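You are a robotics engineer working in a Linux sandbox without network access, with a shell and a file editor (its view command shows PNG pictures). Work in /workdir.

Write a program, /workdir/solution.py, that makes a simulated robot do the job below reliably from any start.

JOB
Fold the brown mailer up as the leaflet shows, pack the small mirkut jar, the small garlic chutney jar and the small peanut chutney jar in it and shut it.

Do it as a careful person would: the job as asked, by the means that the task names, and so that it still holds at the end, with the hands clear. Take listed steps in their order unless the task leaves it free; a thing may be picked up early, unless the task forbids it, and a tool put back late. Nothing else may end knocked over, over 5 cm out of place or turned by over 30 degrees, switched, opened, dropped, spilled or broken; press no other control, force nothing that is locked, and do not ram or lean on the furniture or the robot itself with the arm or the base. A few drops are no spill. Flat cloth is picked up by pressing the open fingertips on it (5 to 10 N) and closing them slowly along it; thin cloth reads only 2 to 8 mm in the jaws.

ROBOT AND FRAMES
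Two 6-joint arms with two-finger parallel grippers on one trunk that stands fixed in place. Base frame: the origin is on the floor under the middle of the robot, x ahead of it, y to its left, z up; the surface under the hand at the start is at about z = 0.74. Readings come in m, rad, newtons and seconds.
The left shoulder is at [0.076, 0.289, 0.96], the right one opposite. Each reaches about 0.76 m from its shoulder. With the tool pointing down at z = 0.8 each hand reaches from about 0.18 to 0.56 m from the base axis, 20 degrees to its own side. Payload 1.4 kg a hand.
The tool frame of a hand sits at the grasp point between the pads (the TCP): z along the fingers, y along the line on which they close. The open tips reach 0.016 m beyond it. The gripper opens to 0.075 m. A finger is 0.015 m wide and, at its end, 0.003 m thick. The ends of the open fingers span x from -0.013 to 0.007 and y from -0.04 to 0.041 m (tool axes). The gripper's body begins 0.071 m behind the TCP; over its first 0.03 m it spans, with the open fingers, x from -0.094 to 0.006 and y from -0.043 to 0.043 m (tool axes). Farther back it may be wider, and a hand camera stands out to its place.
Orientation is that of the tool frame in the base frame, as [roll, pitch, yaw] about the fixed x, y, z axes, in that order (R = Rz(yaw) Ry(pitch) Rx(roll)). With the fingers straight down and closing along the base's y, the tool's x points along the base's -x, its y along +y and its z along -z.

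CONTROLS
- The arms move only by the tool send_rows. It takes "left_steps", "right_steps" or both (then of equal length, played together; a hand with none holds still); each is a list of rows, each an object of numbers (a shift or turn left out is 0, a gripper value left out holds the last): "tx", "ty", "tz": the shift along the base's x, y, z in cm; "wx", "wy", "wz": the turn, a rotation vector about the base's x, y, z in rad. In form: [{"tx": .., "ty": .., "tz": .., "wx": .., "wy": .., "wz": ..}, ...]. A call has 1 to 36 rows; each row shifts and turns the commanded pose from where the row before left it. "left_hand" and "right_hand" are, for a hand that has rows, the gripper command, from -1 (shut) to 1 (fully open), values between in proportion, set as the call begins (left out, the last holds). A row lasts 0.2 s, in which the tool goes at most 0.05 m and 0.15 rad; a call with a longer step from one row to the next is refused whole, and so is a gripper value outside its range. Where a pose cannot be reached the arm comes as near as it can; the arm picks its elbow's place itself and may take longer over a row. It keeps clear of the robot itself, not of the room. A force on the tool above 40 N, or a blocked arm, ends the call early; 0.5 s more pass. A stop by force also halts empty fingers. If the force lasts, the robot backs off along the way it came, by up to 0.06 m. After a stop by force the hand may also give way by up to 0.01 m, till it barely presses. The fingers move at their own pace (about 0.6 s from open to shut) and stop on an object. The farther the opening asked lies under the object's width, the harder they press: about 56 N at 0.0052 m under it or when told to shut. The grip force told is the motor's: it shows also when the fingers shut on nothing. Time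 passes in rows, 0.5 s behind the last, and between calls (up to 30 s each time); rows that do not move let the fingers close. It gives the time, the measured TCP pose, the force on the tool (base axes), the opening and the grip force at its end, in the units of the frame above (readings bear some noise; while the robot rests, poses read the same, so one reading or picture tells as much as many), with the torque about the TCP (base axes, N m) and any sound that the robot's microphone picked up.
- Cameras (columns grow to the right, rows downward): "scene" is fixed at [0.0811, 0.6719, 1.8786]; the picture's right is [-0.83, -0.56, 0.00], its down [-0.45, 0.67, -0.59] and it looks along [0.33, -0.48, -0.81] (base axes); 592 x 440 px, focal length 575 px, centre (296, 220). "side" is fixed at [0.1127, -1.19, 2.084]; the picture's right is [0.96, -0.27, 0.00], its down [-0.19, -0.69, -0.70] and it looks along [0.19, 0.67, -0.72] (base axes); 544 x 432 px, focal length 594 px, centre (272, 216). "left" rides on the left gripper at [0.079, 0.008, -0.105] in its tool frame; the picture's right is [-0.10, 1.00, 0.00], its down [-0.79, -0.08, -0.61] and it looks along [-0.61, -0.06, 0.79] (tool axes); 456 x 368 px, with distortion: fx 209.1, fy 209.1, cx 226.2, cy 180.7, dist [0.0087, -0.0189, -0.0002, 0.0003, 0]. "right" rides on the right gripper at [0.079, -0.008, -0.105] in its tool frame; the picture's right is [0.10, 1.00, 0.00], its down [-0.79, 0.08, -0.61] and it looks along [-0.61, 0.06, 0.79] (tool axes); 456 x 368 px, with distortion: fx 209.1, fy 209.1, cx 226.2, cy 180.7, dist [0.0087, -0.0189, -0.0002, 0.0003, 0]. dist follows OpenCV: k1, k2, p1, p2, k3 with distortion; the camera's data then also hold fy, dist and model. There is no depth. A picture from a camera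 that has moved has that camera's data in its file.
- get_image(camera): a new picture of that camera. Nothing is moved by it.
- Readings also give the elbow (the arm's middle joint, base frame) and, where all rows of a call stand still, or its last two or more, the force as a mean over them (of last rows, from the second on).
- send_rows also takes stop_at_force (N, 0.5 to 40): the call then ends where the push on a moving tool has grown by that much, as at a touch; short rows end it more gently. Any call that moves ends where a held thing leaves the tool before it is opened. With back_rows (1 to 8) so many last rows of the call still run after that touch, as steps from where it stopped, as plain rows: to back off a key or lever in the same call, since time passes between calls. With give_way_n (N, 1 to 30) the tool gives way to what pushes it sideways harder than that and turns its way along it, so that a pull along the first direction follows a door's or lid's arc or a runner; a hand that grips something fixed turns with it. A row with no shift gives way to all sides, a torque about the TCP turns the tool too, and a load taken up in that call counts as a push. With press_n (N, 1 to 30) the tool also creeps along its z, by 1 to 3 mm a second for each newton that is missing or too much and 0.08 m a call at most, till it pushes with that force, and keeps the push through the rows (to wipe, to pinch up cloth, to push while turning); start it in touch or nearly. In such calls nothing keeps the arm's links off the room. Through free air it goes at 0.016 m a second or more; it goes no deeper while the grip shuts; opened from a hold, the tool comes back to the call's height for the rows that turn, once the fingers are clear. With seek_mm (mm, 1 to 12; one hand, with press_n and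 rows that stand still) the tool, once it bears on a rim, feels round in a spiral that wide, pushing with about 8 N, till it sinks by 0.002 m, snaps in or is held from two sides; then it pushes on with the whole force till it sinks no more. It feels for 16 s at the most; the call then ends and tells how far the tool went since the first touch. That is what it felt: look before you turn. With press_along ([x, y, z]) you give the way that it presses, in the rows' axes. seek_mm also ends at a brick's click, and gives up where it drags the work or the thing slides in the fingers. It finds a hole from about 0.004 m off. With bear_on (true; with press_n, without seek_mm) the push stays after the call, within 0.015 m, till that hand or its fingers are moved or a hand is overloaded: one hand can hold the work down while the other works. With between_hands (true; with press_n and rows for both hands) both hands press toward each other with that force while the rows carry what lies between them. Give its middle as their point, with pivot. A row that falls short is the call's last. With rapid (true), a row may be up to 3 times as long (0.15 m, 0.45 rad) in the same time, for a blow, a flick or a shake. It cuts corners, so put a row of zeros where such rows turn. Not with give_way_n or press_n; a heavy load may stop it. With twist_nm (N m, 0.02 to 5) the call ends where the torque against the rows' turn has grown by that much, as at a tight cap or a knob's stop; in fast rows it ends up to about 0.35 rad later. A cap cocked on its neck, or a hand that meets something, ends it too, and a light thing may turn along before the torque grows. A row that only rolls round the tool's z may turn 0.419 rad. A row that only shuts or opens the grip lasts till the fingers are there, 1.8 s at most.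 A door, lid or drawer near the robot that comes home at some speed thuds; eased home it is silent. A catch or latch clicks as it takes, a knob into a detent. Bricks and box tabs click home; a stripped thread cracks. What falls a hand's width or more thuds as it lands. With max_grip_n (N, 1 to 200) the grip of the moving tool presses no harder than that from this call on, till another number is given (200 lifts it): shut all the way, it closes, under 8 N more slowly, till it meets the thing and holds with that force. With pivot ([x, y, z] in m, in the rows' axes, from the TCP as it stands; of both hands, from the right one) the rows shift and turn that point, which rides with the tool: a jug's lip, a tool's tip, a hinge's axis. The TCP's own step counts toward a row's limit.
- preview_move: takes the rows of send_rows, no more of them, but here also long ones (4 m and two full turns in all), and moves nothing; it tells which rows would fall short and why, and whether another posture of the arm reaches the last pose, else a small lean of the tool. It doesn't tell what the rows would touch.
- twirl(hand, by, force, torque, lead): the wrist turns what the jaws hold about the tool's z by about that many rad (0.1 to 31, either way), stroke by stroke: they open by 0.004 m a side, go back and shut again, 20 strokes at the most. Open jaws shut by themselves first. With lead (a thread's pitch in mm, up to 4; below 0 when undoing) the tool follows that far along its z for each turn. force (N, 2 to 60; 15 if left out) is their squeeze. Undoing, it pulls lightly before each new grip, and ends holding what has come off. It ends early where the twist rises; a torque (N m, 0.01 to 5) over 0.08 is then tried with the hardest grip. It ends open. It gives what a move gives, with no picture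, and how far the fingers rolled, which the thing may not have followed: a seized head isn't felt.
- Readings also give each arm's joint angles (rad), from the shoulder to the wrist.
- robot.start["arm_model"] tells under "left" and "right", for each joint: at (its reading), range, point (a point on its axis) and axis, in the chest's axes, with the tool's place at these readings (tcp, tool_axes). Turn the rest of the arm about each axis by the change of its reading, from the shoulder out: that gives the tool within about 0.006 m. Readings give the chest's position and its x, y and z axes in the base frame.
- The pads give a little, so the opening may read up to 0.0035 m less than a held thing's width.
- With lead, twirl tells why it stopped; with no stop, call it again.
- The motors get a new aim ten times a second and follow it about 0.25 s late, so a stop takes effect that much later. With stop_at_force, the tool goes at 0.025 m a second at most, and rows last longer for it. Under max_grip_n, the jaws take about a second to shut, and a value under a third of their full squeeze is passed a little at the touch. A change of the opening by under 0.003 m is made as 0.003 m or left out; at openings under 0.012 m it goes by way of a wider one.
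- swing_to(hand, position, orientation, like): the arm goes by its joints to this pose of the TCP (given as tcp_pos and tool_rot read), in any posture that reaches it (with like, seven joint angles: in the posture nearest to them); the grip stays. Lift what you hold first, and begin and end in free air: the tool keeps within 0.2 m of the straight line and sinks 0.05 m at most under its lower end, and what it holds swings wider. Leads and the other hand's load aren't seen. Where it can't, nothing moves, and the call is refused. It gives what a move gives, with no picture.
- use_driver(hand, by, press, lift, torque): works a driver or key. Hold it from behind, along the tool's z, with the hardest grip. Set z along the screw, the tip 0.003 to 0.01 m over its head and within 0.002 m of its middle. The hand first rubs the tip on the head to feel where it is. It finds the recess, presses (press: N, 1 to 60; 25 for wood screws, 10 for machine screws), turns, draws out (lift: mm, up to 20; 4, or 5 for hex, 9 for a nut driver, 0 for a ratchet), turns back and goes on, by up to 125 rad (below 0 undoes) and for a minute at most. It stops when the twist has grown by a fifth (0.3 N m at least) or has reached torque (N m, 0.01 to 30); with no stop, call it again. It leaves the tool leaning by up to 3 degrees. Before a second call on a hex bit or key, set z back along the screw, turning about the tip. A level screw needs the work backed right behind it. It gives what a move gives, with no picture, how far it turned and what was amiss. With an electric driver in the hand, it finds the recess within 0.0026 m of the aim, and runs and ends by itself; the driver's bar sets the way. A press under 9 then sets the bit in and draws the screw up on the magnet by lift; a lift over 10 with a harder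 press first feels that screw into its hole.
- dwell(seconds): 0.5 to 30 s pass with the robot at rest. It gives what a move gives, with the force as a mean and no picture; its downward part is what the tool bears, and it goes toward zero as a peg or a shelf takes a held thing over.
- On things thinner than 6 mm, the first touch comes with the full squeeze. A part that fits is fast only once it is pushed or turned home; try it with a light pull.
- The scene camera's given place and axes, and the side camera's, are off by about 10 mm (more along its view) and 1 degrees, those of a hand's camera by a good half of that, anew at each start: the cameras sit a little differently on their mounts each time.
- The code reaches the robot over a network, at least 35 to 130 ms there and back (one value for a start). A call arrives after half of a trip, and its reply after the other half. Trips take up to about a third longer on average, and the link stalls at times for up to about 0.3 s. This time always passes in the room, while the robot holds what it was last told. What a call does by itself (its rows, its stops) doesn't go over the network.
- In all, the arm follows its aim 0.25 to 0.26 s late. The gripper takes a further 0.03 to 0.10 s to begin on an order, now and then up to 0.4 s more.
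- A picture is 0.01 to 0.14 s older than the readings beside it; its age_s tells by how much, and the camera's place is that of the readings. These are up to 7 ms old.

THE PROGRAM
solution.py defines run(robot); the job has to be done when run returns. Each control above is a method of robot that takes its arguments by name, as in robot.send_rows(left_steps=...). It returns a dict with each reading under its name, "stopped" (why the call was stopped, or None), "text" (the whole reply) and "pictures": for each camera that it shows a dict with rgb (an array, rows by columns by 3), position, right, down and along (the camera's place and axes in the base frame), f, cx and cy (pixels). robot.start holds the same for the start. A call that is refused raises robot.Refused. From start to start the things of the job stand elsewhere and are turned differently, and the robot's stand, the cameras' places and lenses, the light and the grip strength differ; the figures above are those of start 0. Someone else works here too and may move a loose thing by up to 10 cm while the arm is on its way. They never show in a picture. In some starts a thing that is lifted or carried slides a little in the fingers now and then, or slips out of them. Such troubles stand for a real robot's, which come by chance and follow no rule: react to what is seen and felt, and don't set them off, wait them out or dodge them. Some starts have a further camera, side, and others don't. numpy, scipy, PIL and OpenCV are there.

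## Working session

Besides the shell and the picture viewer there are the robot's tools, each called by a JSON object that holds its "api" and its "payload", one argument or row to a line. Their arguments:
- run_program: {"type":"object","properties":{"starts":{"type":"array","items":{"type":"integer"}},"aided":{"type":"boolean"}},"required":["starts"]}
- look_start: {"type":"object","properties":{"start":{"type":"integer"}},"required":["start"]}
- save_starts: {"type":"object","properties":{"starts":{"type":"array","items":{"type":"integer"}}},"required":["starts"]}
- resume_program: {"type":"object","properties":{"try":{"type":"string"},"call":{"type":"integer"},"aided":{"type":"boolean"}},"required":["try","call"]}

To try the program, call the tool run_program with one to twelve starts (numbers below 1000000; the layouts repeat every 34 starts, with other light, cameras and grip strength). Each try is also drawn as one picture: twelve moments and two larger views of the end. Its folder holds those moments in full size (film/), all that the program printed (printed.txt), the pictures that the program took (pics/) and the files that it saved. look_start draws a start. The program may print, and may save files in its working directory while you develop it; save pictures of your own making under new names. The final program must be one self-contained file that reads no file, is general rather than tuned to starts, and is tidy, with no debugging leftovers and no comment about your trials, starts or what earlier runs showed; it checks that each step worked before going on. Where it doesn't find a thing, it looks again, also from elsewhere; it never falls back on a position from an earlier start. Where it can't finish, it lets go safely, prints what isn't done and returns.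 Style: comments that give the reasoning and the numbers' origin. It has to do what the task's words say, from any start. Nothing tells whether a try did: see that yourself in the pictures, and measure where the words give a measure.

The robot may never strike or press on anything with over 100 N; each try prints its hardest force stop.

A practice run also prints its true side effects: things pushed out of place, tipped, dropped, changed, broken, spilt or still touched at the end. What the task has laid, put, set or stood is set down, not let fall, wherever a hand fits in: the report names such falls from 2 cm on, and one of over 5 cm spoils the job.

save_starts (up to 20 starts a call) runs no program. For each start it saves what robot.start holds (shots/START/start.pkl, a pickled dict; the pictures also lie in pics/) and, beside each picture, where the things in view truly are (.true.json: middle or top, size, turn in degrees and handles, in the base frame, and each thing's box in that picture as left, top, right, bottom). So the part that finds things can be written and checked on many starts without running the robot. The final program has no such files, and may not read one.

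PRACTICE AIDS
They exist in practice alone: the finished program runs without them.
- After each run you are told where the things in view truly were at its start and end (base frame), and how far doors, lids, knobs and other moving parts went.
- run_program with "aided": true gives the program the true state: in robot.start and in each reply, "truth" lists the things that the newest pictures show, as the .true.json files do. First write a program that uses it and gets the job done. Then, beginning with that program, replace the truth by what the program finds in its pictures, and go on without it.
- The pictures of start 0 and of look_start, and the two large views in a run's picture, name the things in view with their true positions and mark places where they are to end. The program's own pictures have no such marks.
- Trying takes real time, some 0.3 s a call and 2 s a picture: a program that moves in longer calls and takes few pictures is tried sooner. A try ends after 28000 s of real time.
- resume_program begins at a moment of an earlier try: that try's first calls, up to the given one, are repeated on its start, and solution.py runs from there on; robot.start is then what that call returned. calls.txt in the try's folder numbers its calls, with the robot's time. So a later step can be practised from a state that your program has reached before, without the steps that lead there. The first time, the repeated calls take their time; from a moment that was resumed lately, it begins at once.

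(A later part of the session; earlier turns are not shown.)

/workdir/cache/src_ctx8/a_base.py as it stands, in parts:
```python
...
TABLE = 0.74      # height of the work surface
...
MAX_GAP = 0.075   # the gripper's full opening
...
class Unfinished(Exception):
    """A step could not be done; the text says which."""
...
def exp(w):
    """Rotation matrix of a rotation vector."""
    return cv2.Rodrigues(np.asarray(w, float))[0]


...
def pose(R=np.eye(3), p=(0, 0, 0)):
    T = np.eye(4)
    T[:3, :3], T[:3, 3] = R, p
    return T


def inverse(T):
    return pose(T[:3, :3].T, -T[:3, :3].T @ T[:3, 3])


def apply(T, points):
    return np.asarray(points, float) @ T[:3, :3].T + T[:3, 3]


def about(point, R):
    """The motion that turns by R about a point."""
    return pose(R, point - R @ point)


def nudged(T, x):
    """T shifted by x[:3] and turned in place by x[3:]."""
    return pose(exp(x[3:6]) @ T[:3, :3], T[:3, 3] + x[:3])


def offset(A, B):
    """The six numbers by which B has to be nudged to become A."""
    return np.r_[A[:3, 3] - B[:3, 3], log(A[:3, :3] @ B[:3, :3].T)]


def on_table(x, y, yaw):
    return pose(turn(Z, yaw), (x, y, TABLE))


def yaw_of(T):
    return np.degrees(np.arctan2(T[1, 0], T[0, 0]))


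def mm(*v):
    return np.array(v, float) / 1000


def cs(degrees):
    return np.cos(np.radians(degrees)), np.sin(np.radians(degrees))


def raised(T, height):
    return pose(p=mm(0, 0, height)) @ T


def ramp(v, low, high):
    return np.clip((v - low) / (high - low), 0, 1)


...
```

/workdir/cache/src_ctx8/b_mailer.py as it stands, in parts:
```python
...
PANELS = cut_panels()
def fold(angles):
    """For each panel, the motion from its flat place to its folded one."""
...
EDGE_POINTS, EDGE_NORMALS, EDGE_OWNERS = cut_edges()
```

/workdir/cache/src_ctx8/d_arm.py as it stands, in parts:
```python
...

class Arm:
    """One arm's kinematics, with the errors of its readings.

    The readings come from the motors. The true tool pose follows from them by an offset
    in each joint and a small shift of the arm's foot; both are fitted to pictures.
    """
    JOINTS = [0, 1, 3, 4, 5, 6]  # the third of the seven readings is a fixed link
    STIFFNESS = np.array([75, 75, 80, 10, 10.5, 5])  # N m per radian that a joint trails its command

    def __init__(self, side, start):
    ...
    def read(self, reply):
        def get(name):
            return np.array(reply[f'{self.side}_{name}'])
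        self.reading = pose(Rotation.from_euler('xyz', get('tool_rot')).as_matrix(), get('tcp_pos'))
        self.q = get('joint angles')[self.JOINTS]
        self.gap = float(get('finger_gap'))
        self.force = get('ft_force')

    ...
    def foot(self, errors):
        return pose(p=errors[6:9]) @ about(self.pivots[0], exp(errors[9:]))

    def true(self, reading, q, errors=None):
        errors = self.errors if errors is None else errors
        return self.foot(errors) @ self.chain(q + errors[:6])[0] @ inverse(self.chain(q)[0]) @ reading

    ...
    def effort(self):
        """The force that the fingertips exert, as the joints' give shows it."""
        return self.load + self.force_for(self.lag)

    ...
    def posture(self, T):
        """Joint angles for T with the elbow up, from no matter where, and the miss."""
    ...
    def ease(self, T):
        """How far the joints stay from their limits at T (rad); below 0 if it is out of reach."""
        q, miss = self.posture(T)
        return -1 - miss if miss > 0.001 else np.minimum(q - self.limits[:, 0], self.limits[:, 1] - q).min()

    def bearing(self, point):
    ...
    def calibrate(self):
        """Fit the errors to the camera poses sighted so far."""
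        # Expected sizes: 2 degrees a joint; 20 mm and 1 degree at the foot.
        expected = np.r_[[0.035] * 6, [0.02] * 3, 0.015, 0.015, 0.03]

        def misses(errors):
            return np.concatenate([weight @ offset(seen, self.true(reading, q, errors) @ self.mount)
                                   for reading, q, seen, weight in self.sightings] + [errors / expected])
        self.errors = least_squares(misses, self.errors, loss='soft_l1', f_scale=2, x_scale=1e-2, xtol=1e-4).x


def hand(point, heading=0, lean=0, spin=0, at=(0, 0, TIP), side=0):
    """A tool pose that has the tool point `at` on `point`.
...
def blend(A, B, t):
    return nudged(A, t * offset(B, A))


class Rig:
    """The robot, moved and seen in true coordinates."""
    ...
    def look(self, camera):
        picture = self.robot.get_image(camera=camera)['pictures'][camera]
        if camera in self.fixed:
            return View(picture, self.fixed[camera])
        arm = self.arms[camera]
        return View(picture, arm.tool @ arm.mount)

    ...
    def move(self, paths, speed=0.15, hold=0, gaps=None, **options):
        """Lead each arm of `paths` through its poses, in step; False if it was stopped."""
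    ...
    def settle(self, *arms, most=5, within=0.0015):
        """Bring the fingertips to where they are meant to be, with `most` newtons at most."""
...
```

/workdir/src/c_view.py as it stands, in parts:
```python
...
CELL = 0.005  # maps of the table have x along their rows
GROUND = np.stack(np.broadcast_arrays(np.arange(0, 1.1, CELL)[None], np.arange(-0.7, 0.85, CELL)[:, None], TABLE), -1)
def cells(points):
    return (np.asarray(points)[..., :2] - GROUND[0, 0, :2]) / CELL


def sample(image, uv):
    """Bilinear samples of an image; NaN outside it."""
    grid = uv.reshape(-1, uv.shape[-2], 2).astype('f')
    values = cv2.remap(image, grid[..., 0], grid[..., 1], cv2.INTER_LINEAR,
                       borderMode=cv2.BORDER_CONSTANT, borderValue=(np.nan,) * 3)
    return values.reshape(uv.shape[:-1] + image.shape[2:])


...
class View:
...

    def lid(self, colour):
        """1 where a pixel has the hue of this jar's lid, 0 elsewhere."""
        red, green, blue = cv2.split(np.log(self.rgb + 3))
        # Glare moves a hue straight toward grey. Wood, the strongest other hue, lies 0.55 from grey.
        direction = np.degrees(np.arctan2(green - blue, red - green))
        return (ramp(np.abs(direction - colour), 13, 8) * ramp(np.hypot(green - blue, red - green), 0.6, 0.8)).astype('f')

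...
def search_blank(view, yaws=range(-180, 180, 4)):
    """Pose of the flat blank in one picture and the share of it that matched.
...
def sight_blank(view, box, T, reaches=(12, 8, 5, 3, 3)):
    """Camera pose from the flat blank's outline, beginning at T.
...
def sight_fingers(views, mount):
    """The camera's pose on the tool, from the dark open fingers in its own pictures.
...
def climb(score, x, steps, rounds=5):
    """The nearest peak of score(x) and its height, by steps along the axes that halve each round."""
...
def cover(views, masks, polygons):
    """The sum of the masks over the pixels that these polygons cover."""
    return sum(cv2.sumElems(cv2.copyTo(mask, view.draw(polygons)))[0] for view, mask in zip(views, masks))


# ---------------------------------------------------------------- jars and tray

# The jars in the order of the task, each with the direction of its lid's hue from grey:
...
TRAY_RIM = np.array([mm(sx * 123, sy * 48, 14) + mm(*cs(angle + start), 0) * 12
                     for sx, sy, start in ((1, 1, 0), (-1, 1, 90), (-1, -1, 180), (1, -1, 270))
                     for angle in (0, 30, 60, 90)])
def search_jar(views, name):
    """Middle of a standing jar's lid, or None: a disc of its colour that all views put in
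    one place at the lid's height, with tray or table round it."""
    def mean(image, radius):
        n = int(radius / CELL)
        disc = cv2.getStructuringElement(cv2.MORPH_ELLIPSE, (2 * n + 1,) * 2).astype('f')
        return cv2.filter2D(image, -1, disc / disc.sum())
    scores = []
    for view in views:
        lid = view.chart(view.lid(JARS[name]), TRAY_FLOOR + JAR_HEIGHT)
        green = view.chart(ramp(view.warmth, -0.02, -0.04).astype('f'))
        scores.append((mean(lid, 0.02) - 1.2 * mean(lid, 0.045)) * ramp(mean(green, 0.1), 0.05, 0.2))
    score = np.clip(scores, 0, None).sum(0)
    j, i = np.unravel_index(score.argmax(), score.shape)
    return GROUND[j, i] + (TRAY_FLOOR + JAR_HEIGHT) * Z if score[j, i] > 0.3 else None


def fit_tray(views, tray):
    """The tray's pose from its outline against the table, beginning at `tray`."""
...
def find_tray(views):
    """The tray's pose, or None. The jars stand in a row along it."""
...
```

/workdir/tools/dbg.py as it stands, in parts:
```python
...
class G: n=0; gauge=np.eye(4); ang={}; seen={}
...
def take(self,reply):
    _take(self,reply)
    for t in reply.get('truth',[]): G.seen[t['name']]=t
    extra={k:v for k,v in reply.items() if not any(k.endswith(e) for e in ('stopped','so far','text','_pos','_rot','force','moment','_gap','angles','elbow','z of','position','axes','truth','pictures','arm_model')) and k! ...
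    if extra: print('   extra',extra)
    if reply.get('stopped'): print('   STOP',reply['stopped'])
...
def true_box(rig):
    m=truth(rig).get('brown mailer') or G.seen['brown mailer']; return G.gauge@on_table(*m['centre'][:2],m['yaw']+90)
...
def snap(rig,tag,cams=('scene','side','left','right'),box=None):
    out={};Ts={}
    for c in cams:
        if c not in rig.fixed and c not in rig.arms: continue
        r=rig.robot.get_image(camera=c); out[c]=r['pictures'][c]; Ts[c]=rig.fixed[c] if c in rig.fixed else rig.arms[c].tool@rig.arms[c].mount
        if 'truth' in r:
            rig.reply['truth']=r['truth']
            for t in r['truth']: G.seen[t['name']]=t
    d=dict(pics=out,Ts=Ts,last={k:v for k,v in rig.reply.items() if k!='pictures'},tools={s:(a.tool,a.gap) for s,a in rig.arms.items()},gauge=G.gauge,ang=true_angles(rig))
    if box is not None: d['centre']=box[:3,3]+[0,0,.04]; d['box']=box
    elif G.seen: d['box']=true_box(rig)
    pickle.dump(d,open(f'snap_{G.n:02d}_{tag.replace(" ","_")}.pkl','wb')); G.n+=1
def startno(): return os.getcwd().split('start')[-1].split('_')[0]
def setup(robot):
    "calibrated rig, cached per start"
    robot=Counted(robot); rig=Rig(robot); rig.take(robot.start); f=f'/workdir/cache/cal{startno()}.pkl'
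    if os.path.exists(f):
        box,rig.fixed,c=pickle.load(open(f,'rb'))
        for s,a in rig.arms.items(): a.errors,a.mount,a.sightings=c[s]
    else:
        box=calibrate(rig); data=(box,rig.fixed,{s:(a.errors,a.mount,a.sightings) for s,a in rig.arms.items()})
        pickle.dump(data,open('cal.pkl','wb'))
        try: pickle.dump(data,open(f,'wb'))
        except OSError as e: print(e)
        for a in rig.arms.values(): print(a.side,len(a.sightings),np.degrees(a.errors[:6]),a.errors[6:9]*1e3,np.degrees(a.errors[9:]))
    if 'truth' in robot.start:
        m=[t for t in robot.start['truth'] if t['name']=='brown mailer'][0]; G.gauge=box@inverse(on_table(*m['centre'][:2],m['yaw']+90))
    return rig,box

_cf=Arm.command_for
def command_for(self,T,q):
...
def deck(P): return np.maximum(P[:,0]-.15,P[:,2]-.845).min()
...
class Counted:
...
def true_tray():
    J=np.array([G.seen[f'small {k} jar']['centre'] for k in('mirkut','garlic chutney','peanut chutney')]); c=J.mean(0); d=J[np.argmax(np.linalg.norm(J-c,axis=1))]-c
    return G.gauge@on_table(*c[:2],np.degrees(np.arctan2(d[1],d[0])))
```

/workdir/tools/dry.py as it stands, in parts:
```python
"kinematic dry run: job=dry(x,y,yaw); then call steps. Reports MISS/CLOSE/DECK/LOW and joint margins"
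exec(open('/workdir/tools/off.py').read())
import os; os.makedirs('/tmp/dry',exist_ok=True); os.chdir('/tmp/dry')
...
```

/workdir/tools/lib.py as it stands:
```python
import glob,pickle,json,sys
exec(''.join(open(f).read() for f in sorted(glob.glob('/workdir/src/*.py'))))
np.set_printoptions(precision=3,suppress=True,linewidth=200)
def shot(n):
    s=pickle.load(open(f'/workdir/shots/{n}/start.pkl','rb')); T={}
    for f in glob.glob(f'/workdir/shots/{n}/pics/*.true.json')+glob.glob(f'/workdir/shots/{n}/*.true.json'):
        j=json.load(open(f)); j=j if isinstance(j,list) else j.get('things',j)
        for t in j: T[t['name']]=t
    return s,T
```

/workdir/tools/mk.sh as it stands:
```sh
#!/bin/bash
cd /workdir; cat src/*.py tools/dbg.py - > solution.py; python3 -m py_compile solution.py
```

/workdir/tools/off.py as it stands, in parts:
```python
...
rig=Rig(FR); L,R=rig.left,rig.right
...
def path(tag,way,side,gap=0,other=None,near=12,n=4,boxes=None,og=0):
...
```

View /workdir/v/s.png

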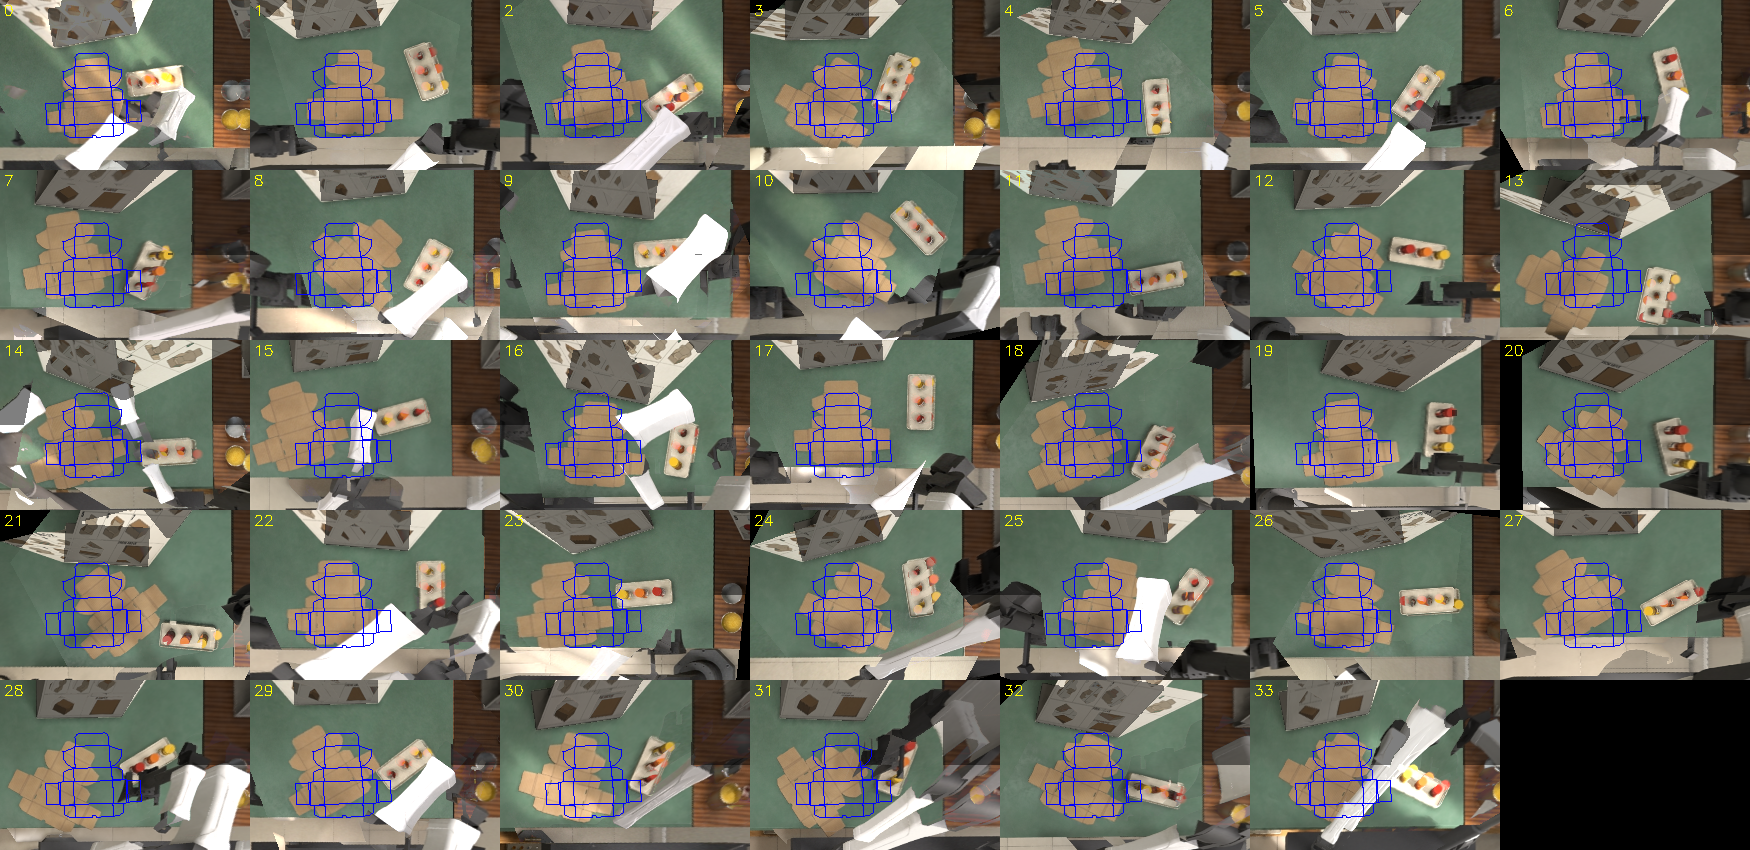

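```bash
cd /workdir
python3 - <<'E'
s=open('src/c_view.py').read()
s=s.replace('''# ---------------------------------------------------------------- jars and tray
''','''def faces(box, angles):
    """The mailer's panels as polygons in the room."""
    frames = fold(angles)
    return [apply(box @ frames[name], panel.outline) for name, panel in PANELS.items()]


def fit_mailer(views, box, angles):
    """The mailer's pose from its outline, beginning at `box`."""
    masks = [view.card() for view in views]
    x, _ = climb(lambda x: cover(views, masks, faces(on_table(*x), angles)), [*box[:2, 3], yaw_of(box)], [0.016, 0.016, 4], 6)
    return on_table(*x)


# ---------------------------------------------------------------- jars and tray
''')
s=s.replace('''    def lid(self, colour):''','''    def card(self):
        """1 on card, -1 on the table and on white things, 0 on the dark robot, which may hide either."""
        white = ramp(self.rgb.max(-1), 135, 165) * ramp(self.warmth, 0.055, 0.035)
        return (ramp(self.warmth, 0.02, 0.055) - np.maximum(self.green(), white)).astype('f')

    def green(self):
        return ramp(self.warmth, -0.014, -0.049).astype('f')

    def lid(self, colour):''')
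s=s.replace("view.chart(ramp(view.warmth, -0.02, -0.04).astype('f'))","view.chart(view.green())")
open('src/c_view.py','w').write(s)

s=open('src/d_arm.py').read()
s=s.replace('''        q, miss = self.posture(T)
        return -1 - miss if miss > 0.001 else np.minimum(q - self.limits[:, 0], self.limits[:, 1] - q).min()
''','''        if over_deck(T) < 0.012:
            return -1
        q, miss = self.posture(T)
        return -1 - miss if miss > 0.001 else np.minimum(q - self.limits[:, 0], self.limits[:, 1] - q).min()
''')
s=s.replace('''class Arm:
''','''# The corners of a hand, in its tool frame: tips, gripper body, camera and wrist.
HAND_CORNERS = np.array([mm(x, s * y, z) for s in (1, -1) for x, y, z in (
    (0, 41, 16), (6, 45, -68), (-94, 45, -68), (6, 45, -101), (-94, 45, -101), (98, 20, -97), (98, 20, -124),
    (-10, 34, -200), (-78, 34, -200))])


def over_deck(T):
    """How far a hand at T stays from the robot's deck, which fills x < 0.15 and z < 0.845."""
    return (apply(T, HAND_CORNERS)[:, ::2] - [0.15, 0.845]).max(1).min()


class Arm:
''',1)
open('src/d_arm.py','w').write(s)
E
cat > src/e_setup.py <<'E'
# ---------------------------------------------------------------- calibration

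def sign(arm):
    return 1 if arm.side == 'left' else -1


def parked(arm):
    """A high pose beside the work, clear of the other arm."""
    return hand((0.27, sign(arm) * 0.46, 0.97), heading=sign(arm) * 25)


def park(rig, *arms):
    rig.swing({arm: parked(arm) for arm in arms or rig.arms.values()}, hold=1, gaps=dict.fromkeys(arms, MAX_GAP))


def find_blank(rig):
    """The flat blank's pose, to within some centimetres."""
    def best(cameras):
        return max((search_blank(rig.look(camera)) for camera in cameras), key=lambda found: found[1])
    box, share = best([*rig.fixed, 'left'])
    for y in (0.3, 0.05, 0.5):
        if share > 0.55:
            break
        rig.swing({rig.left: hand((0.3, y, 1.0)), rig.right: parked(rig.right)}, hold=2)
        box, share = max((box, share), best([*rig.fixed, 'left']), key=lambda found: found[1])
    if share < 0.4:
        raise Unfinished('the flat mailer is not to be seen')
    return box


def viewpoints(arm, box):
    """Poses from which the hand's camera sees most of the blank, with every joint in
    a different place each time, so that their errors can be told apart."""
    s, shoulder = sign(arm), arm.pivots[0]
    middle = apply(box, mm(30, 0, 0))
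    bearing = arm.bearing(middle)
    far = np.clip(np.linalg.norm((middle - shoulder)[:2]), 0.33, 0.47)
    for swing, radius, height, heading, lean, spin in (
            (0, far - 0.06, 0.17, 0, 0, 0), (22, far, 0.10, -70, 15, 0), (12, far + 0.03, 0.09, -30, 35, 70),
            (-3, far + 0.05, 0.10, 0, 25, -60), (-14, far - 0.03, 0.12, 30, 15, 20), (5, far - 0.12, 0.11, -10, 10, 0)):
        point = np.r_[shoulder[:2] + radius * np.array(cs(bearing + s * swing)), TABLE + height]
        yield hand(point, bearing + s * heading, lean, s * spin)


def calibrate_arm(rig, arm, box):
    """Fit the arm's errors to sightings of the blank from several postures.

    Returns the pictures, or None if the sightings are too few or disagree, as they do
    when the blank is moved meanwhile.
    """
    views, arm.sightings = [], []
    for T in viewpoints(arm, box):
        if arm.ease(T) < 0:
            continue
        rig.swing({arm: T}, hold=2, gaps={arm: MAX_GAP})
        view = rig.look(arm.side)
        seen, _ = search_blank(view, yaw_of(box) + np.arange(-12, 13, 3))
        sighting = sight_blank(view, box, box @ inverse(seen) @ view.T)
        if sighting:
            view.T = sighting[0]
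            views.append(view)
            arm.sightings.append((arm.reading, arm.q, *sighting))
            arm.calibrate()
    park(rig, arm)
    if len(views) < 4:
        return None
    arm.mount = sight_fingers(views, arm.mount)
    return views if arm.calibrate() < 0.005 else None


def calibrate(rig, box):
    """Bring both arms into one frame by the flat blank, which lies near `box`.

    Returns the blank's pose in that frame and the hands' pictures, or None.
    """
    park(rig)
    views = []
    for arm in rig.arms.values():
        more = calibrate_arm(rig, arm, box)
        if more is None:
            return None
        views += more
    # What the errors of both feet have in common is an error of `box`.
    feet = np.array([apply(arm.foot(arm.errors), arm.pivots[0]) for arm in rig.arms.values()])
    given = np.array([arm.pivots[0] for arm in rig.arms.values()])
    across = feet[0] - feet[1]
    shift = pose(p=(given - feet).mean(0) * [1, 1, 0]) @ about(feet.mean(0), exp(Z * np.arctan2(across[0], across[1])))
    for arm in rig.arms.values():
        arm.sightings = [(reading, q, shift @ seen, weight) for reading, q, seen, weight in arm.sightings]
        arm.calibrate()
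    for view in views:
        view.T = shift @ view.T
    return shift @ box, views


# ---------------------------------------------------------------- making room

def paint(polygons):
    """The cells of the map that these polygons cover."""
    canvas = np.zeros(GROUND.shape[:2], 'u1')
    for polygon in polygons:
        cv2.fillPoly(canvas, [(16 * cells(polygon) + 0.5).astype('i')], 1, shift=4)
    return canvas > 0


def distances(free):
    """For each cell, how far it lies inside the free area (below 0: outside)."""
    inside, outside = (cv2.distanceTransform(m.astype('u1'), cv2.DIST_L2, 5) for m in (free, ~free))
    return (inside - outside) * np.float32(CELL)


def clearance(room, poses, points):
    return np.nan_to_num(sample(room, cells([apply(T, points) for T in poses])), nan=-1).min()


def apart(A, B):
    """The distance between two poses on the table; a radian counts as 0.15 m, the reach of a flap."""
    step = offset(A, B)
    return np.linalg.norm(step[:2]) + 0.15 * abs(step[5])


def stations(way, step=0.03):
    """Poses along a way, `step` apart at most."""
    poses = [way[0]]
    for A, B in zip(way, way[1:]):
        n = int(apart(A, B) / step) + 1
        poses += [blend(A, B, (k + 1) / n) for k in range(n)]
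    return poses


# Where both hands reach every fold, as x, y and yaw.
WORK_PLACE = (0.41, 0.13, 2)
# What the right hand sweeps low over the table beside the mailer, with 20 mm to spare for its drift.
WORK_AREA = np.array([mm(x, y, 0) for x, y in ((-220, 0), (-220, -315), (60, -315), (130, -270), (130, -175), (310, -175), (310, 0))])


class Table:
    """The free part of the table, as the hands' cameras have seen it."""

    def __init__(self, views, box, tray):
        green = np.max([view.chart(view.green()) for view in views], 0) > 0.6
        green = cv2.morphologyEx(green.astype('u1'), cv2.MORPH_OPEN, np.ones((3, 3)))
        free = (green > 0) | paint(faces(box, {}) + [apply(tray, TRAY_RIM * 1.1)])
        self.free = cv2.morphologyEx(free.astype('u1'), cv2.MORPH_CLOSE, np.ones((7, 7))) > 0
        self.edge = GROUND[0, np.argmax(green.sum(0) > 20), 0]
        # The blank may hang over the front edge, as far as the robot's deck. The table
        # next to the robot is bare, also where no picture shows it.
        x, y = GROUND[..., 0], GROUND[..., 1]
        self.room = distances(self.free | (x > 0.14) & (x < max(0.4, self.edge + 0.05)) & (y > -0.3))

    def work_place(self, flat):
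        """The work place, as near as the table's edge and, while the blank is flat, the leaflet allow."""
        x, y, yaw = WORK_PLACE
        x = max(x, self.edge + 0.085)
        while flat and x > 0.34 and clearance(self.room, [on_table(x, y, yaw)], EDGE_POINTS) < 0.008:
            x -= 0.005
        return on_table(x, y, yaw)

    def blank_way(self, box, goal, tray=None):
        """The way for the flat blank, straight or by one detour, that keeps clearest."""
        room = self.room if tray is None else np.minimum(self.room, distances(~paint([apply(tray, TRAY_RIM)])))
        ways = [[box, goal]] + [[box, on_table(*blend(box, goal, t)[:2, 3] + [dx, 0], yaw_of(blend(box, goal, u))), goal]
                                for t in (0, 0.5, 1) for u in (0, 0.5, 1) for dx in (0, -0.025, 0.025)]
        return max(ways, key=lambda way: min(clearance(room, stations(way), EDGE_POINTS[::3]), 0.008)
                   - 0.02 * sum(map(apart, way, way[1:])) - 0.001 * len(way))

    def tray_places(self, tray, way, foot):
        """Places for the tray, the nearest first, where it is out of the way of the blank and the
        hands and its jars are in easy reach of the arm whose foot is given."""
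        blank = [paint(faces(T, {})) for T in stations(way)]
        table, before = distances(self.free), distances(~blank[0])
        after = np.minimum(distances(~np.any(blank, 0)) - 0.015, distances(~paint([apply(way[-1], WORK_AREA)])))
        rim = np.linspace(TRAY_RIM, np.roll(TRAY_RIM, 1, 0), 4).reshape(-1, 3)
        ends = np.array([mm(82, 0, 0), mm(-82, 0, 0)])
        least = min(0.005, clearance(np.minimum(table, before), [tray], rim))
        steps = np.arange(-0.24, 0.241, 0.015)
        moves = np.stack(np.meshgrid(steps, steps, np.arange(-90, 91, 10)), -1).reshape(-1, 3)
        for dx, dy, dyaw in moves[np.argsort(np.hypot(*moves.T[:2]) + 0.002 * np.abs(moves[:, 2]))]:
            T = on_table(tray[0, 3] + dx, tray[1, 3] + dy, yaw_of(tray) + dyaw)
            jars = apply(T, ends)
            # A jar has to go into the box at a lean under 28 degrees, with which an arm reaches 0.55 m.
            if (jars[:, 0].min() > min(0.32, apply(tray, ends)[:, 0].min() - 1e-3)
                    and np.linalg.norm((jars - foot)[:, :2], axis=1).max() < 0.54
                    and clearance(after, [T], rim) > 0 and clearance(table, [T], rim) >= least
                    and clearance(np.minimum(table, before), stations([tray, T]), rim) > least - 0.005):
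                yield T


# ---------------------------------------------------------------- sliding things

class Handle:
    """How a thing is taken to slide it: tool poses in its frame, the best first, the
    opening on the way there, the opening that holds it, and the push down on it (N)."""

    def __init__(self, grips, open_gap, gap, press):
        self.grips, self.open_gap, self.gap, self.press = grips, open_gap, gap, press

    def choose(self, arms, way):
        """The arm and the grip that serve best for the whole way, or None."""
        best, choice = 0.03, None
        for rank, grip in enumerate(self.grips):
            for arm in arms:
                worst = 0.35 - 0.15 * rank / len(self.grips)  # more room in the joints than that is no gain
                for T in [raised(way[0], 70), raised(way[-1], 70), *stations(way, 0.12)]:
                    if worst > best:
                        worst = min(worst, arm.ease(T @ grip))
                if worst > best:
                    best, choice = worst, (arm, grip)
        return choice


# Fingertips slip on card as easily as card does on the table, so their corners go into
# the two slots beside one crease, 5.5 mm wide and 36 to 84 mm apart, and spread there.
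SLOTS = Handle([hand(mm(0, s * 91.7 - np.sign(heading), 0.6), heading, lean, at=mm(7.3, 0, 16))
                for lean in (30, 22, 38) for s in (1, -1) for heading in (90, -90)], 0.058, MAX_GAP, 6)
# The tray is pinched by its rim, best at a long side, where the friction's lever is short.
RIM = Handle([on_table(0, 0, yaw) @ pose(p=-TABLE * Z) @ hand(mm(x, y, 5), heading, lean, side=side, at=mm(7.3, 0, 16))
              for x, y, yaws in ((0, 58.5, (0, 180)), (41, 58.5, (0, 180)), (-41, 58.5, (0, 180)), (0, 133.5, (90, -90)))
              for side in (0, 12, -12) for lean in (10, 25, 40) for yaw in yaws for heading in (0, 180)], 0.026, 0, 1)


def slide(rig, arms, handle, plan, place, find, within):
    """Slide the thing at `place` along plan(place) until it is `within` that way's end.

    find(view, place) tells from a picture where it is. Returns its pose.
    """
    for _ in range(5):
        way = plan(place)
        if apart(place, way[-1]) < within:
            break
        # If no grip lasts the whole way, go a part of it.
        while not (choice := handle.choose(arms, way)):
            if apart(way[0], way[-1]) < 0.02:
                raise Unfinished('a thing to be slid is out of reach')
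            way = way[:2] if len(way) > 2 else [place, blend(*way, 0.5)]
        arm, grip = choice
        rig.swing({other: parked(other) for other in rig.arms.values()} | {arm: raised(place @ grip, 130)}, gaps={arm: handle.open_gap})
        rig.move({arm: raised(place @ grip, 60)}, speed=0.12)
        rig.settle(arm)
        place = find(rig.look(arm.side), place)
        if apart(place, way[0]) < 0.025:  # else it has been moved meanwhile
            drag(rig, arm, handle, [T @ grip for T in stations([place, *way[1:]])])
            place = find(rig.look(arm.side), way[-1])
        rig.move({arm: raised(arm.aim, 70)})
        note('slid', arm)
    return place


def drag(rig, arm, handle, path):
    rig.move({arm: raised(path[0], 16)}, speed=0.08)
    rig.settle(arm, within=0.001)
    rig.move({arm: path[0]}, speed=0.04)
    arm.load = np.r_[arm.load[:2], -handle.press]
    rig.move({arm: path[0]}, speed=0.04, hold=1)
    note('down', arm)
    rig.grip({arm: handle.gap}, max_grip_n=45, hold=4)
    note('held', arm)
    for T in path[1:]:
        rig.move({arm: T}, speed=0.07)
        arm.load = np.r_[np.clip(arm.effort[:2], -7, 7), -handle.press]
        note('drag', arm)
    # The wrist is soft about the fingers' axis: turn on by what it has given.
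    rig.move({arm: nudged(path[-1], np.r_[np.zeros(5), offset(path[-1], arm.tool)[5]])}, speed=0.05, hold=1)
    end, arm.load = arm.tool, np.zeros(3)
    rig.move({arm: end}, speed=0.05)
    rig.move({arm: [end, raised(end, 70)]}, speed=0.1, hold=1, gaps={arm: handle.open_gap})


def note(tag, *arms):
    pass


E
python3 - <<'E'
s=open('/workdir/src/d_arm.py').read()
s=s.replace('''        """Fit the errors to the camera poses sighted so far."""''','''        """Fit the errors to the camera poses sighted so far; returns the largest miss at the fingertips."""''')
s=s.replace('''x_scale=1e-2, xtol=1e-4).x
''','''x_scale=1e-2, xtol=1e-4).x
        return max(np.linalg.norm(offset(seen @ inverse(self.mount), self.true(reading, q))[:3])
                   for reading, q, seen, _ in self.sightings)
''')
open('/workdir/src/d_arm.py','w').write(s)
E
cat > /tmp/t3.py <<'E'
exec(open('/workdir/tools/off.py').read())
import time
M=pickle.load(open('/workdir/cache/maps.pkl','rb')); tiles=[]
class FV:
    def __init__(s,g): s.g=g
    def green(s): return s.g
    def chart(s,g): return g
for n,(green,b,tt,rgb) in M.items():
    t0=time.time(); tb=Table([FV(g) for g in green],b,tt); goal=tb.work_place(True); way=tb.blank_way(b,goal)
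    cl=clearance(tb.room,stations(way),EDGE_POINTS); ch=SLOTS.choose([L,R],way)
    P=next(tb.tray_places(tt,way,R.pivots[0]),None); o=f'{n:2d} x {goal[0,3]:.3f} way{len(way)} cl {cl*1e3:.0f} '+(ch[0].side[0]+str([g is ch[1] for g in SLOTS.grips].index(True)) if ch else 'NONE')
    im=(np.max(rgb,0)*1.2).clip(0,255).astype('u1')[:,:,::-1]*(.5+.5*tb.free[...,None]); im=im.astype('u1')
    if P is not None:
        e=offset(P,tt); ch=RIM.choose([R],[tt,P]); o+=f' tray {e[0]*1e3:.0f},{e[1]*1e3:.0f},{np.degrees(e[5]):.0f} '+(str([g is ch[1] for g in RIM.grips].index(True)) if ch else 'NONE')
        cv2.polylines(im,[(cells(apply(P,TRAY_RIM))*16).astype('i')],True,(0,0,255),1,shift=4)
    else: o+=' NO PLACE'
    print(o,f'{time.time()-t0:.1f}s')
    for p in PANELS.values(): cv2.polylines(im,[(cells(apply(goal,p.outline))*16).astype('i')],True,(255,0,0),1,shift=4)
    im=np.ascontiguousarray(im[10:260,25:195].transpose(1,0,2)[::-1,::-1]); cv2.putText(im,str(n),(3,15),0,.5,(0,255,255)); tiles.append(im)
tiles+=[tiles[0]*0]
cv2.imwrite('/workdir/v/s.png',np.vstack([np.hstack(tiles[i:i+7]) for i in range(0,35,7)]))
E
python3 /tmp/t3.py
```

```text
 0 x 0.410 way2 cl 1 l1 tray 15,-120,0 2 0.2s
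 1 x 0.410 way2 cl 91 l1 tray -90,0,0 6 0.2s
 2 x 0.410 way2 cl 65 l1 tray 45,-60,0 1 0.1s
 3 x 0.410 way2 cl 72 r2 tray -45,-165,0 1 0.2s
 4 x 0.410 way2 cl 2 l1 tray 15,-60,0 0 0.1s
 5 x 0.410 way2 cl 95 l1 tray 45,-75,-20 1 0.1s
 6 x 0.410 way2 cl 94 l1 tray -15,-45,70 4 0.3s
 7 x 0.410 way2 cl 12 l1 tray 0,-150,20 0 0.2s
 8 x 0.345 way3 cl -19 r2 tray 15,-15,0 0 0.1s
 9 x 0.395 way2 cl 5 l1 NO PLACE 0.8s
10 x 0.420 way2 cl 100 r2 tray -105,-75,30 10 0.4s
11 x 0.410 way2 cl 24 l1 tray 15,-105,60 1 0.3s
12 x 0.410 way2 cl 73 r2 tray 0,-75,0 2 0.2s
13 x 0.340 way2 cl -1 l3 tray 0,-105,0 1 0.2s
14 x 0.395 way2 cl 13 l1 tray 90,-90,0 2 0.2s
15 x 0.410 way2 cl 50 l3 tray -45,-90,-50 0 0.4s
16 x 0.385 way2 cl 10 l1 tray 0,0,0 0 0.1s
17 x 0.420 way2 cl 72 l1 tray -150,0,0 8 0.3s
18 x 0.400 way2 cl 11 l1 tray 0,-150,-0 0 0.2s
19 x 0.410 way2 cl 61 l1 tray 0,0,0 1 0.1s
20 x 0.410 way2 cl 21 r2 tray 0,-15,-10 0 0.2s
21 x 0.395 way3 cl 11 l1 tray 0,0,0 0 0.1s
22 x 0.410 way2 cl 28 l1 tray -15,0,-70 5 0.3s
23 x 0.410 way2 cl 45 l3 tray 30,-165,0 0 0.3s
24 x 0.410 way2 cl 45 r2 tray -60,-30,0 5 0.2s
25 x 0.410 way2 cl 12 l1 tray -15,0,0 3 0.1s
26 x 0.410 way2 cl 36 l1 tray 0,-30,0 2 0.1s
27 x 0.420 way2 cl 72 l1 tray 0,-15,50 1 0.2s
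28 x 0.340 way2 cl -9 r10 NO PLACE 1.3s
29 x 0.410 way2 cl 48 l1 NO PLACE 0.8s
30 x 0.410 way2 cl 37 r2 tray -15,-120,20 1 0.2s
31 x 0.340 way3 cl -18 r10 NO PLACE 1.0s
32 x 0.390 way2 cl 3 r2 tray 120,-60,-10 2 0.3s
33 x 0.340 way2 cl -30 r2 tray 30,-15,-10 0 0.2s
```

```bash
cd /workdir; rm -f cache/cal*.pkl; python3 - <<'E'
exec(open('/workdir/tools/off.py').read())
print(shot(30)[1]['rice tin'])
for T in (hand((0.27,-0.27,0.98),0,-5),hand((0.42,-0.42,0.95),50,10),hand((0.45,-0.12,0.95),-60,10),parked(R)): print(R.ease(T))
print(L.ease(parked(L)),[L.ease(hand((0.3,y,1.0))) for y in(.3,.05,.5)])
s=open('tools/dbg.py').read()
a=s.index('def setup(robot):'); b=s.index('_cf=Arm.command_for')
s=s[:a]+'''def begin(robot):
    robot=Counted(robot); rig=Rig(robot); rig.take(robot.start); G.rig=rig
    for t in robot.start.get('truth',[]): G.seen[t['name']]=t
    return rig
def regauge(rig,box):
    G.gauge=np.eye(4); G.gauge=box@inverse(true_box(rig)); print('gauge',offset(box,inverse(G.gauge)@box)*[1e3,1e3,1e3,57,57,57])
    for a in rig.arms.values(): print(' ',a.side,len(a.sightings),np.degrees(a.errors[:6]),a.errors[6:9]*1e3,np.degrees(a.errors[9:]))
def err(A,B): e=offset(A,B); return np.r_[e[:2]*1e3,(np.degrees(e[5])+90)%180-90]
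_cal=Arm.calibrate
def _cal2(self):
    self.worst=_cal(self); return self.worst
Arm.calibrate=_cal2

'''+s[b:]
s=s.replace("rig.fixed[c] if c in rig.fixed","rig.fixed[c] if c in rig.fixed")
open('tools/dbg.py','w').write(s)
E
cat > cache/prep.py <<'E'
def prep(robot):
    rig=begin(robot); right=rig.right
    for _ in range(3):
        result=calibrate(rig,find_blank(rig)); print('cal',bool(result),[(len(a.sightings),round(getattr(a,'worst',0)*1e3,1)) for a in rig.arms.values()])
        if result: break
    box,views=result; regauge(rig,box); more=[]
    for T in (hand((0.27,-0.27,0.98),0,-5),hand((0.42,-0.42,0.95),50,10),hand((0.45,-0.12,0.95),-60,10)):
        rig.swing({right:T},hold=2); more.append(rig.look('right'))
    snap(rig,'survey',('scene',))
    tray=find_tray(more); print('tray err',err(tray,true_tray()))
    table=Table(views+more,box,tray); goal=table.work_place(True); way=table.blank_way(box,goal)
    pickle.dump((views,more,box,tray),open('maps.pkl','wb'))
    aside=next(table.tray_places(tray,way,right.pivots[0])); print('edge',table.edge,'goal',goal[0,3],len(way),'aside',err(aside,tray))
    def ft(view,T):
        T=fit_tray([view],T); snap(rig,'tray',('right',)); print('  tray err',err(T,true_tray()),'togo',err(aside,T)); return T
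    def fb(view,T):
        T=fit_mailer([view],T,{}); snap(rig,'blank',('scene',)); print('  blank err',err(T,true_box(rig)),'togo',err(goal,T)); return T
    tray2=slide(rig,[right],RIM,lambda T:[T,aside],tray,ft,0.015)
    box=slide(rig,list(rig.arms.values()),SLOTS,lambda T:table.blank_way(T,goal,tray2),box,fb,0.012)
    return rig,box,table,tray,tray2
E
(cat cache/prep.py; cat <<'E'
def run(robot):
    rig,box,table,tray,tray2=prep(robot)
    G.rig=rig; old={s:(a.errors.copy(),a.mount.copy()) for s,a in rig.arms.items()}
    r=calibrate(rig,box); print([(len(a.sightings),round(a.worst*1e3,1)) for a in rig.arms.values()]); regauge(rig,r[0])
E
) | tools/mk.sh && echo ok
```

```text
{'name': 'rice tin', 'centre': [0.365, -0.485, 0.762], 'size': [0.1, 0.1, 0.045], 'yaw': -90.0, 'tilt': 0, 'foot_top_z': [0.74, 0.785]}
0.08825402656594306
0.23663223273010958
0.05993148303106399
0.18666391372383795
0.1865813433580168 [np.float64(0.07506536647589246), np.float64(-1.0053724855660937), np.float64(0.027910189008810926)]
ok
```

```bash
cd /workdir; sed -i 's/rig.left: hand((0.3, y, 1.0))/rig.left: hand((0.32, y, 0.97), 0, 12)/' src/e_setup.py; python3 - <<'E'
exec(open('/workdir/tools/off.py').read())
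print([L.ease(hand((0.32,y,.97),0,12)) for y in(.3,.05,.5)])
E
(cat cache/prep.py; cat <<'E'
def run(robot):
    rig,box,table,tray,tray2=prep(robot)
    r=calibrate(rig,box); print([(len(a.sightings),round(a.worst*1e3,1)) for a in rig.arms.values()]); regauge(rig,r[0])
E
) | tools/mk.sh && echo ok
```

```text
[np.float64(0.38740084421525967), np.float64(0.2810920956800236), np.float64(0.33024487009024517)]
ok
```

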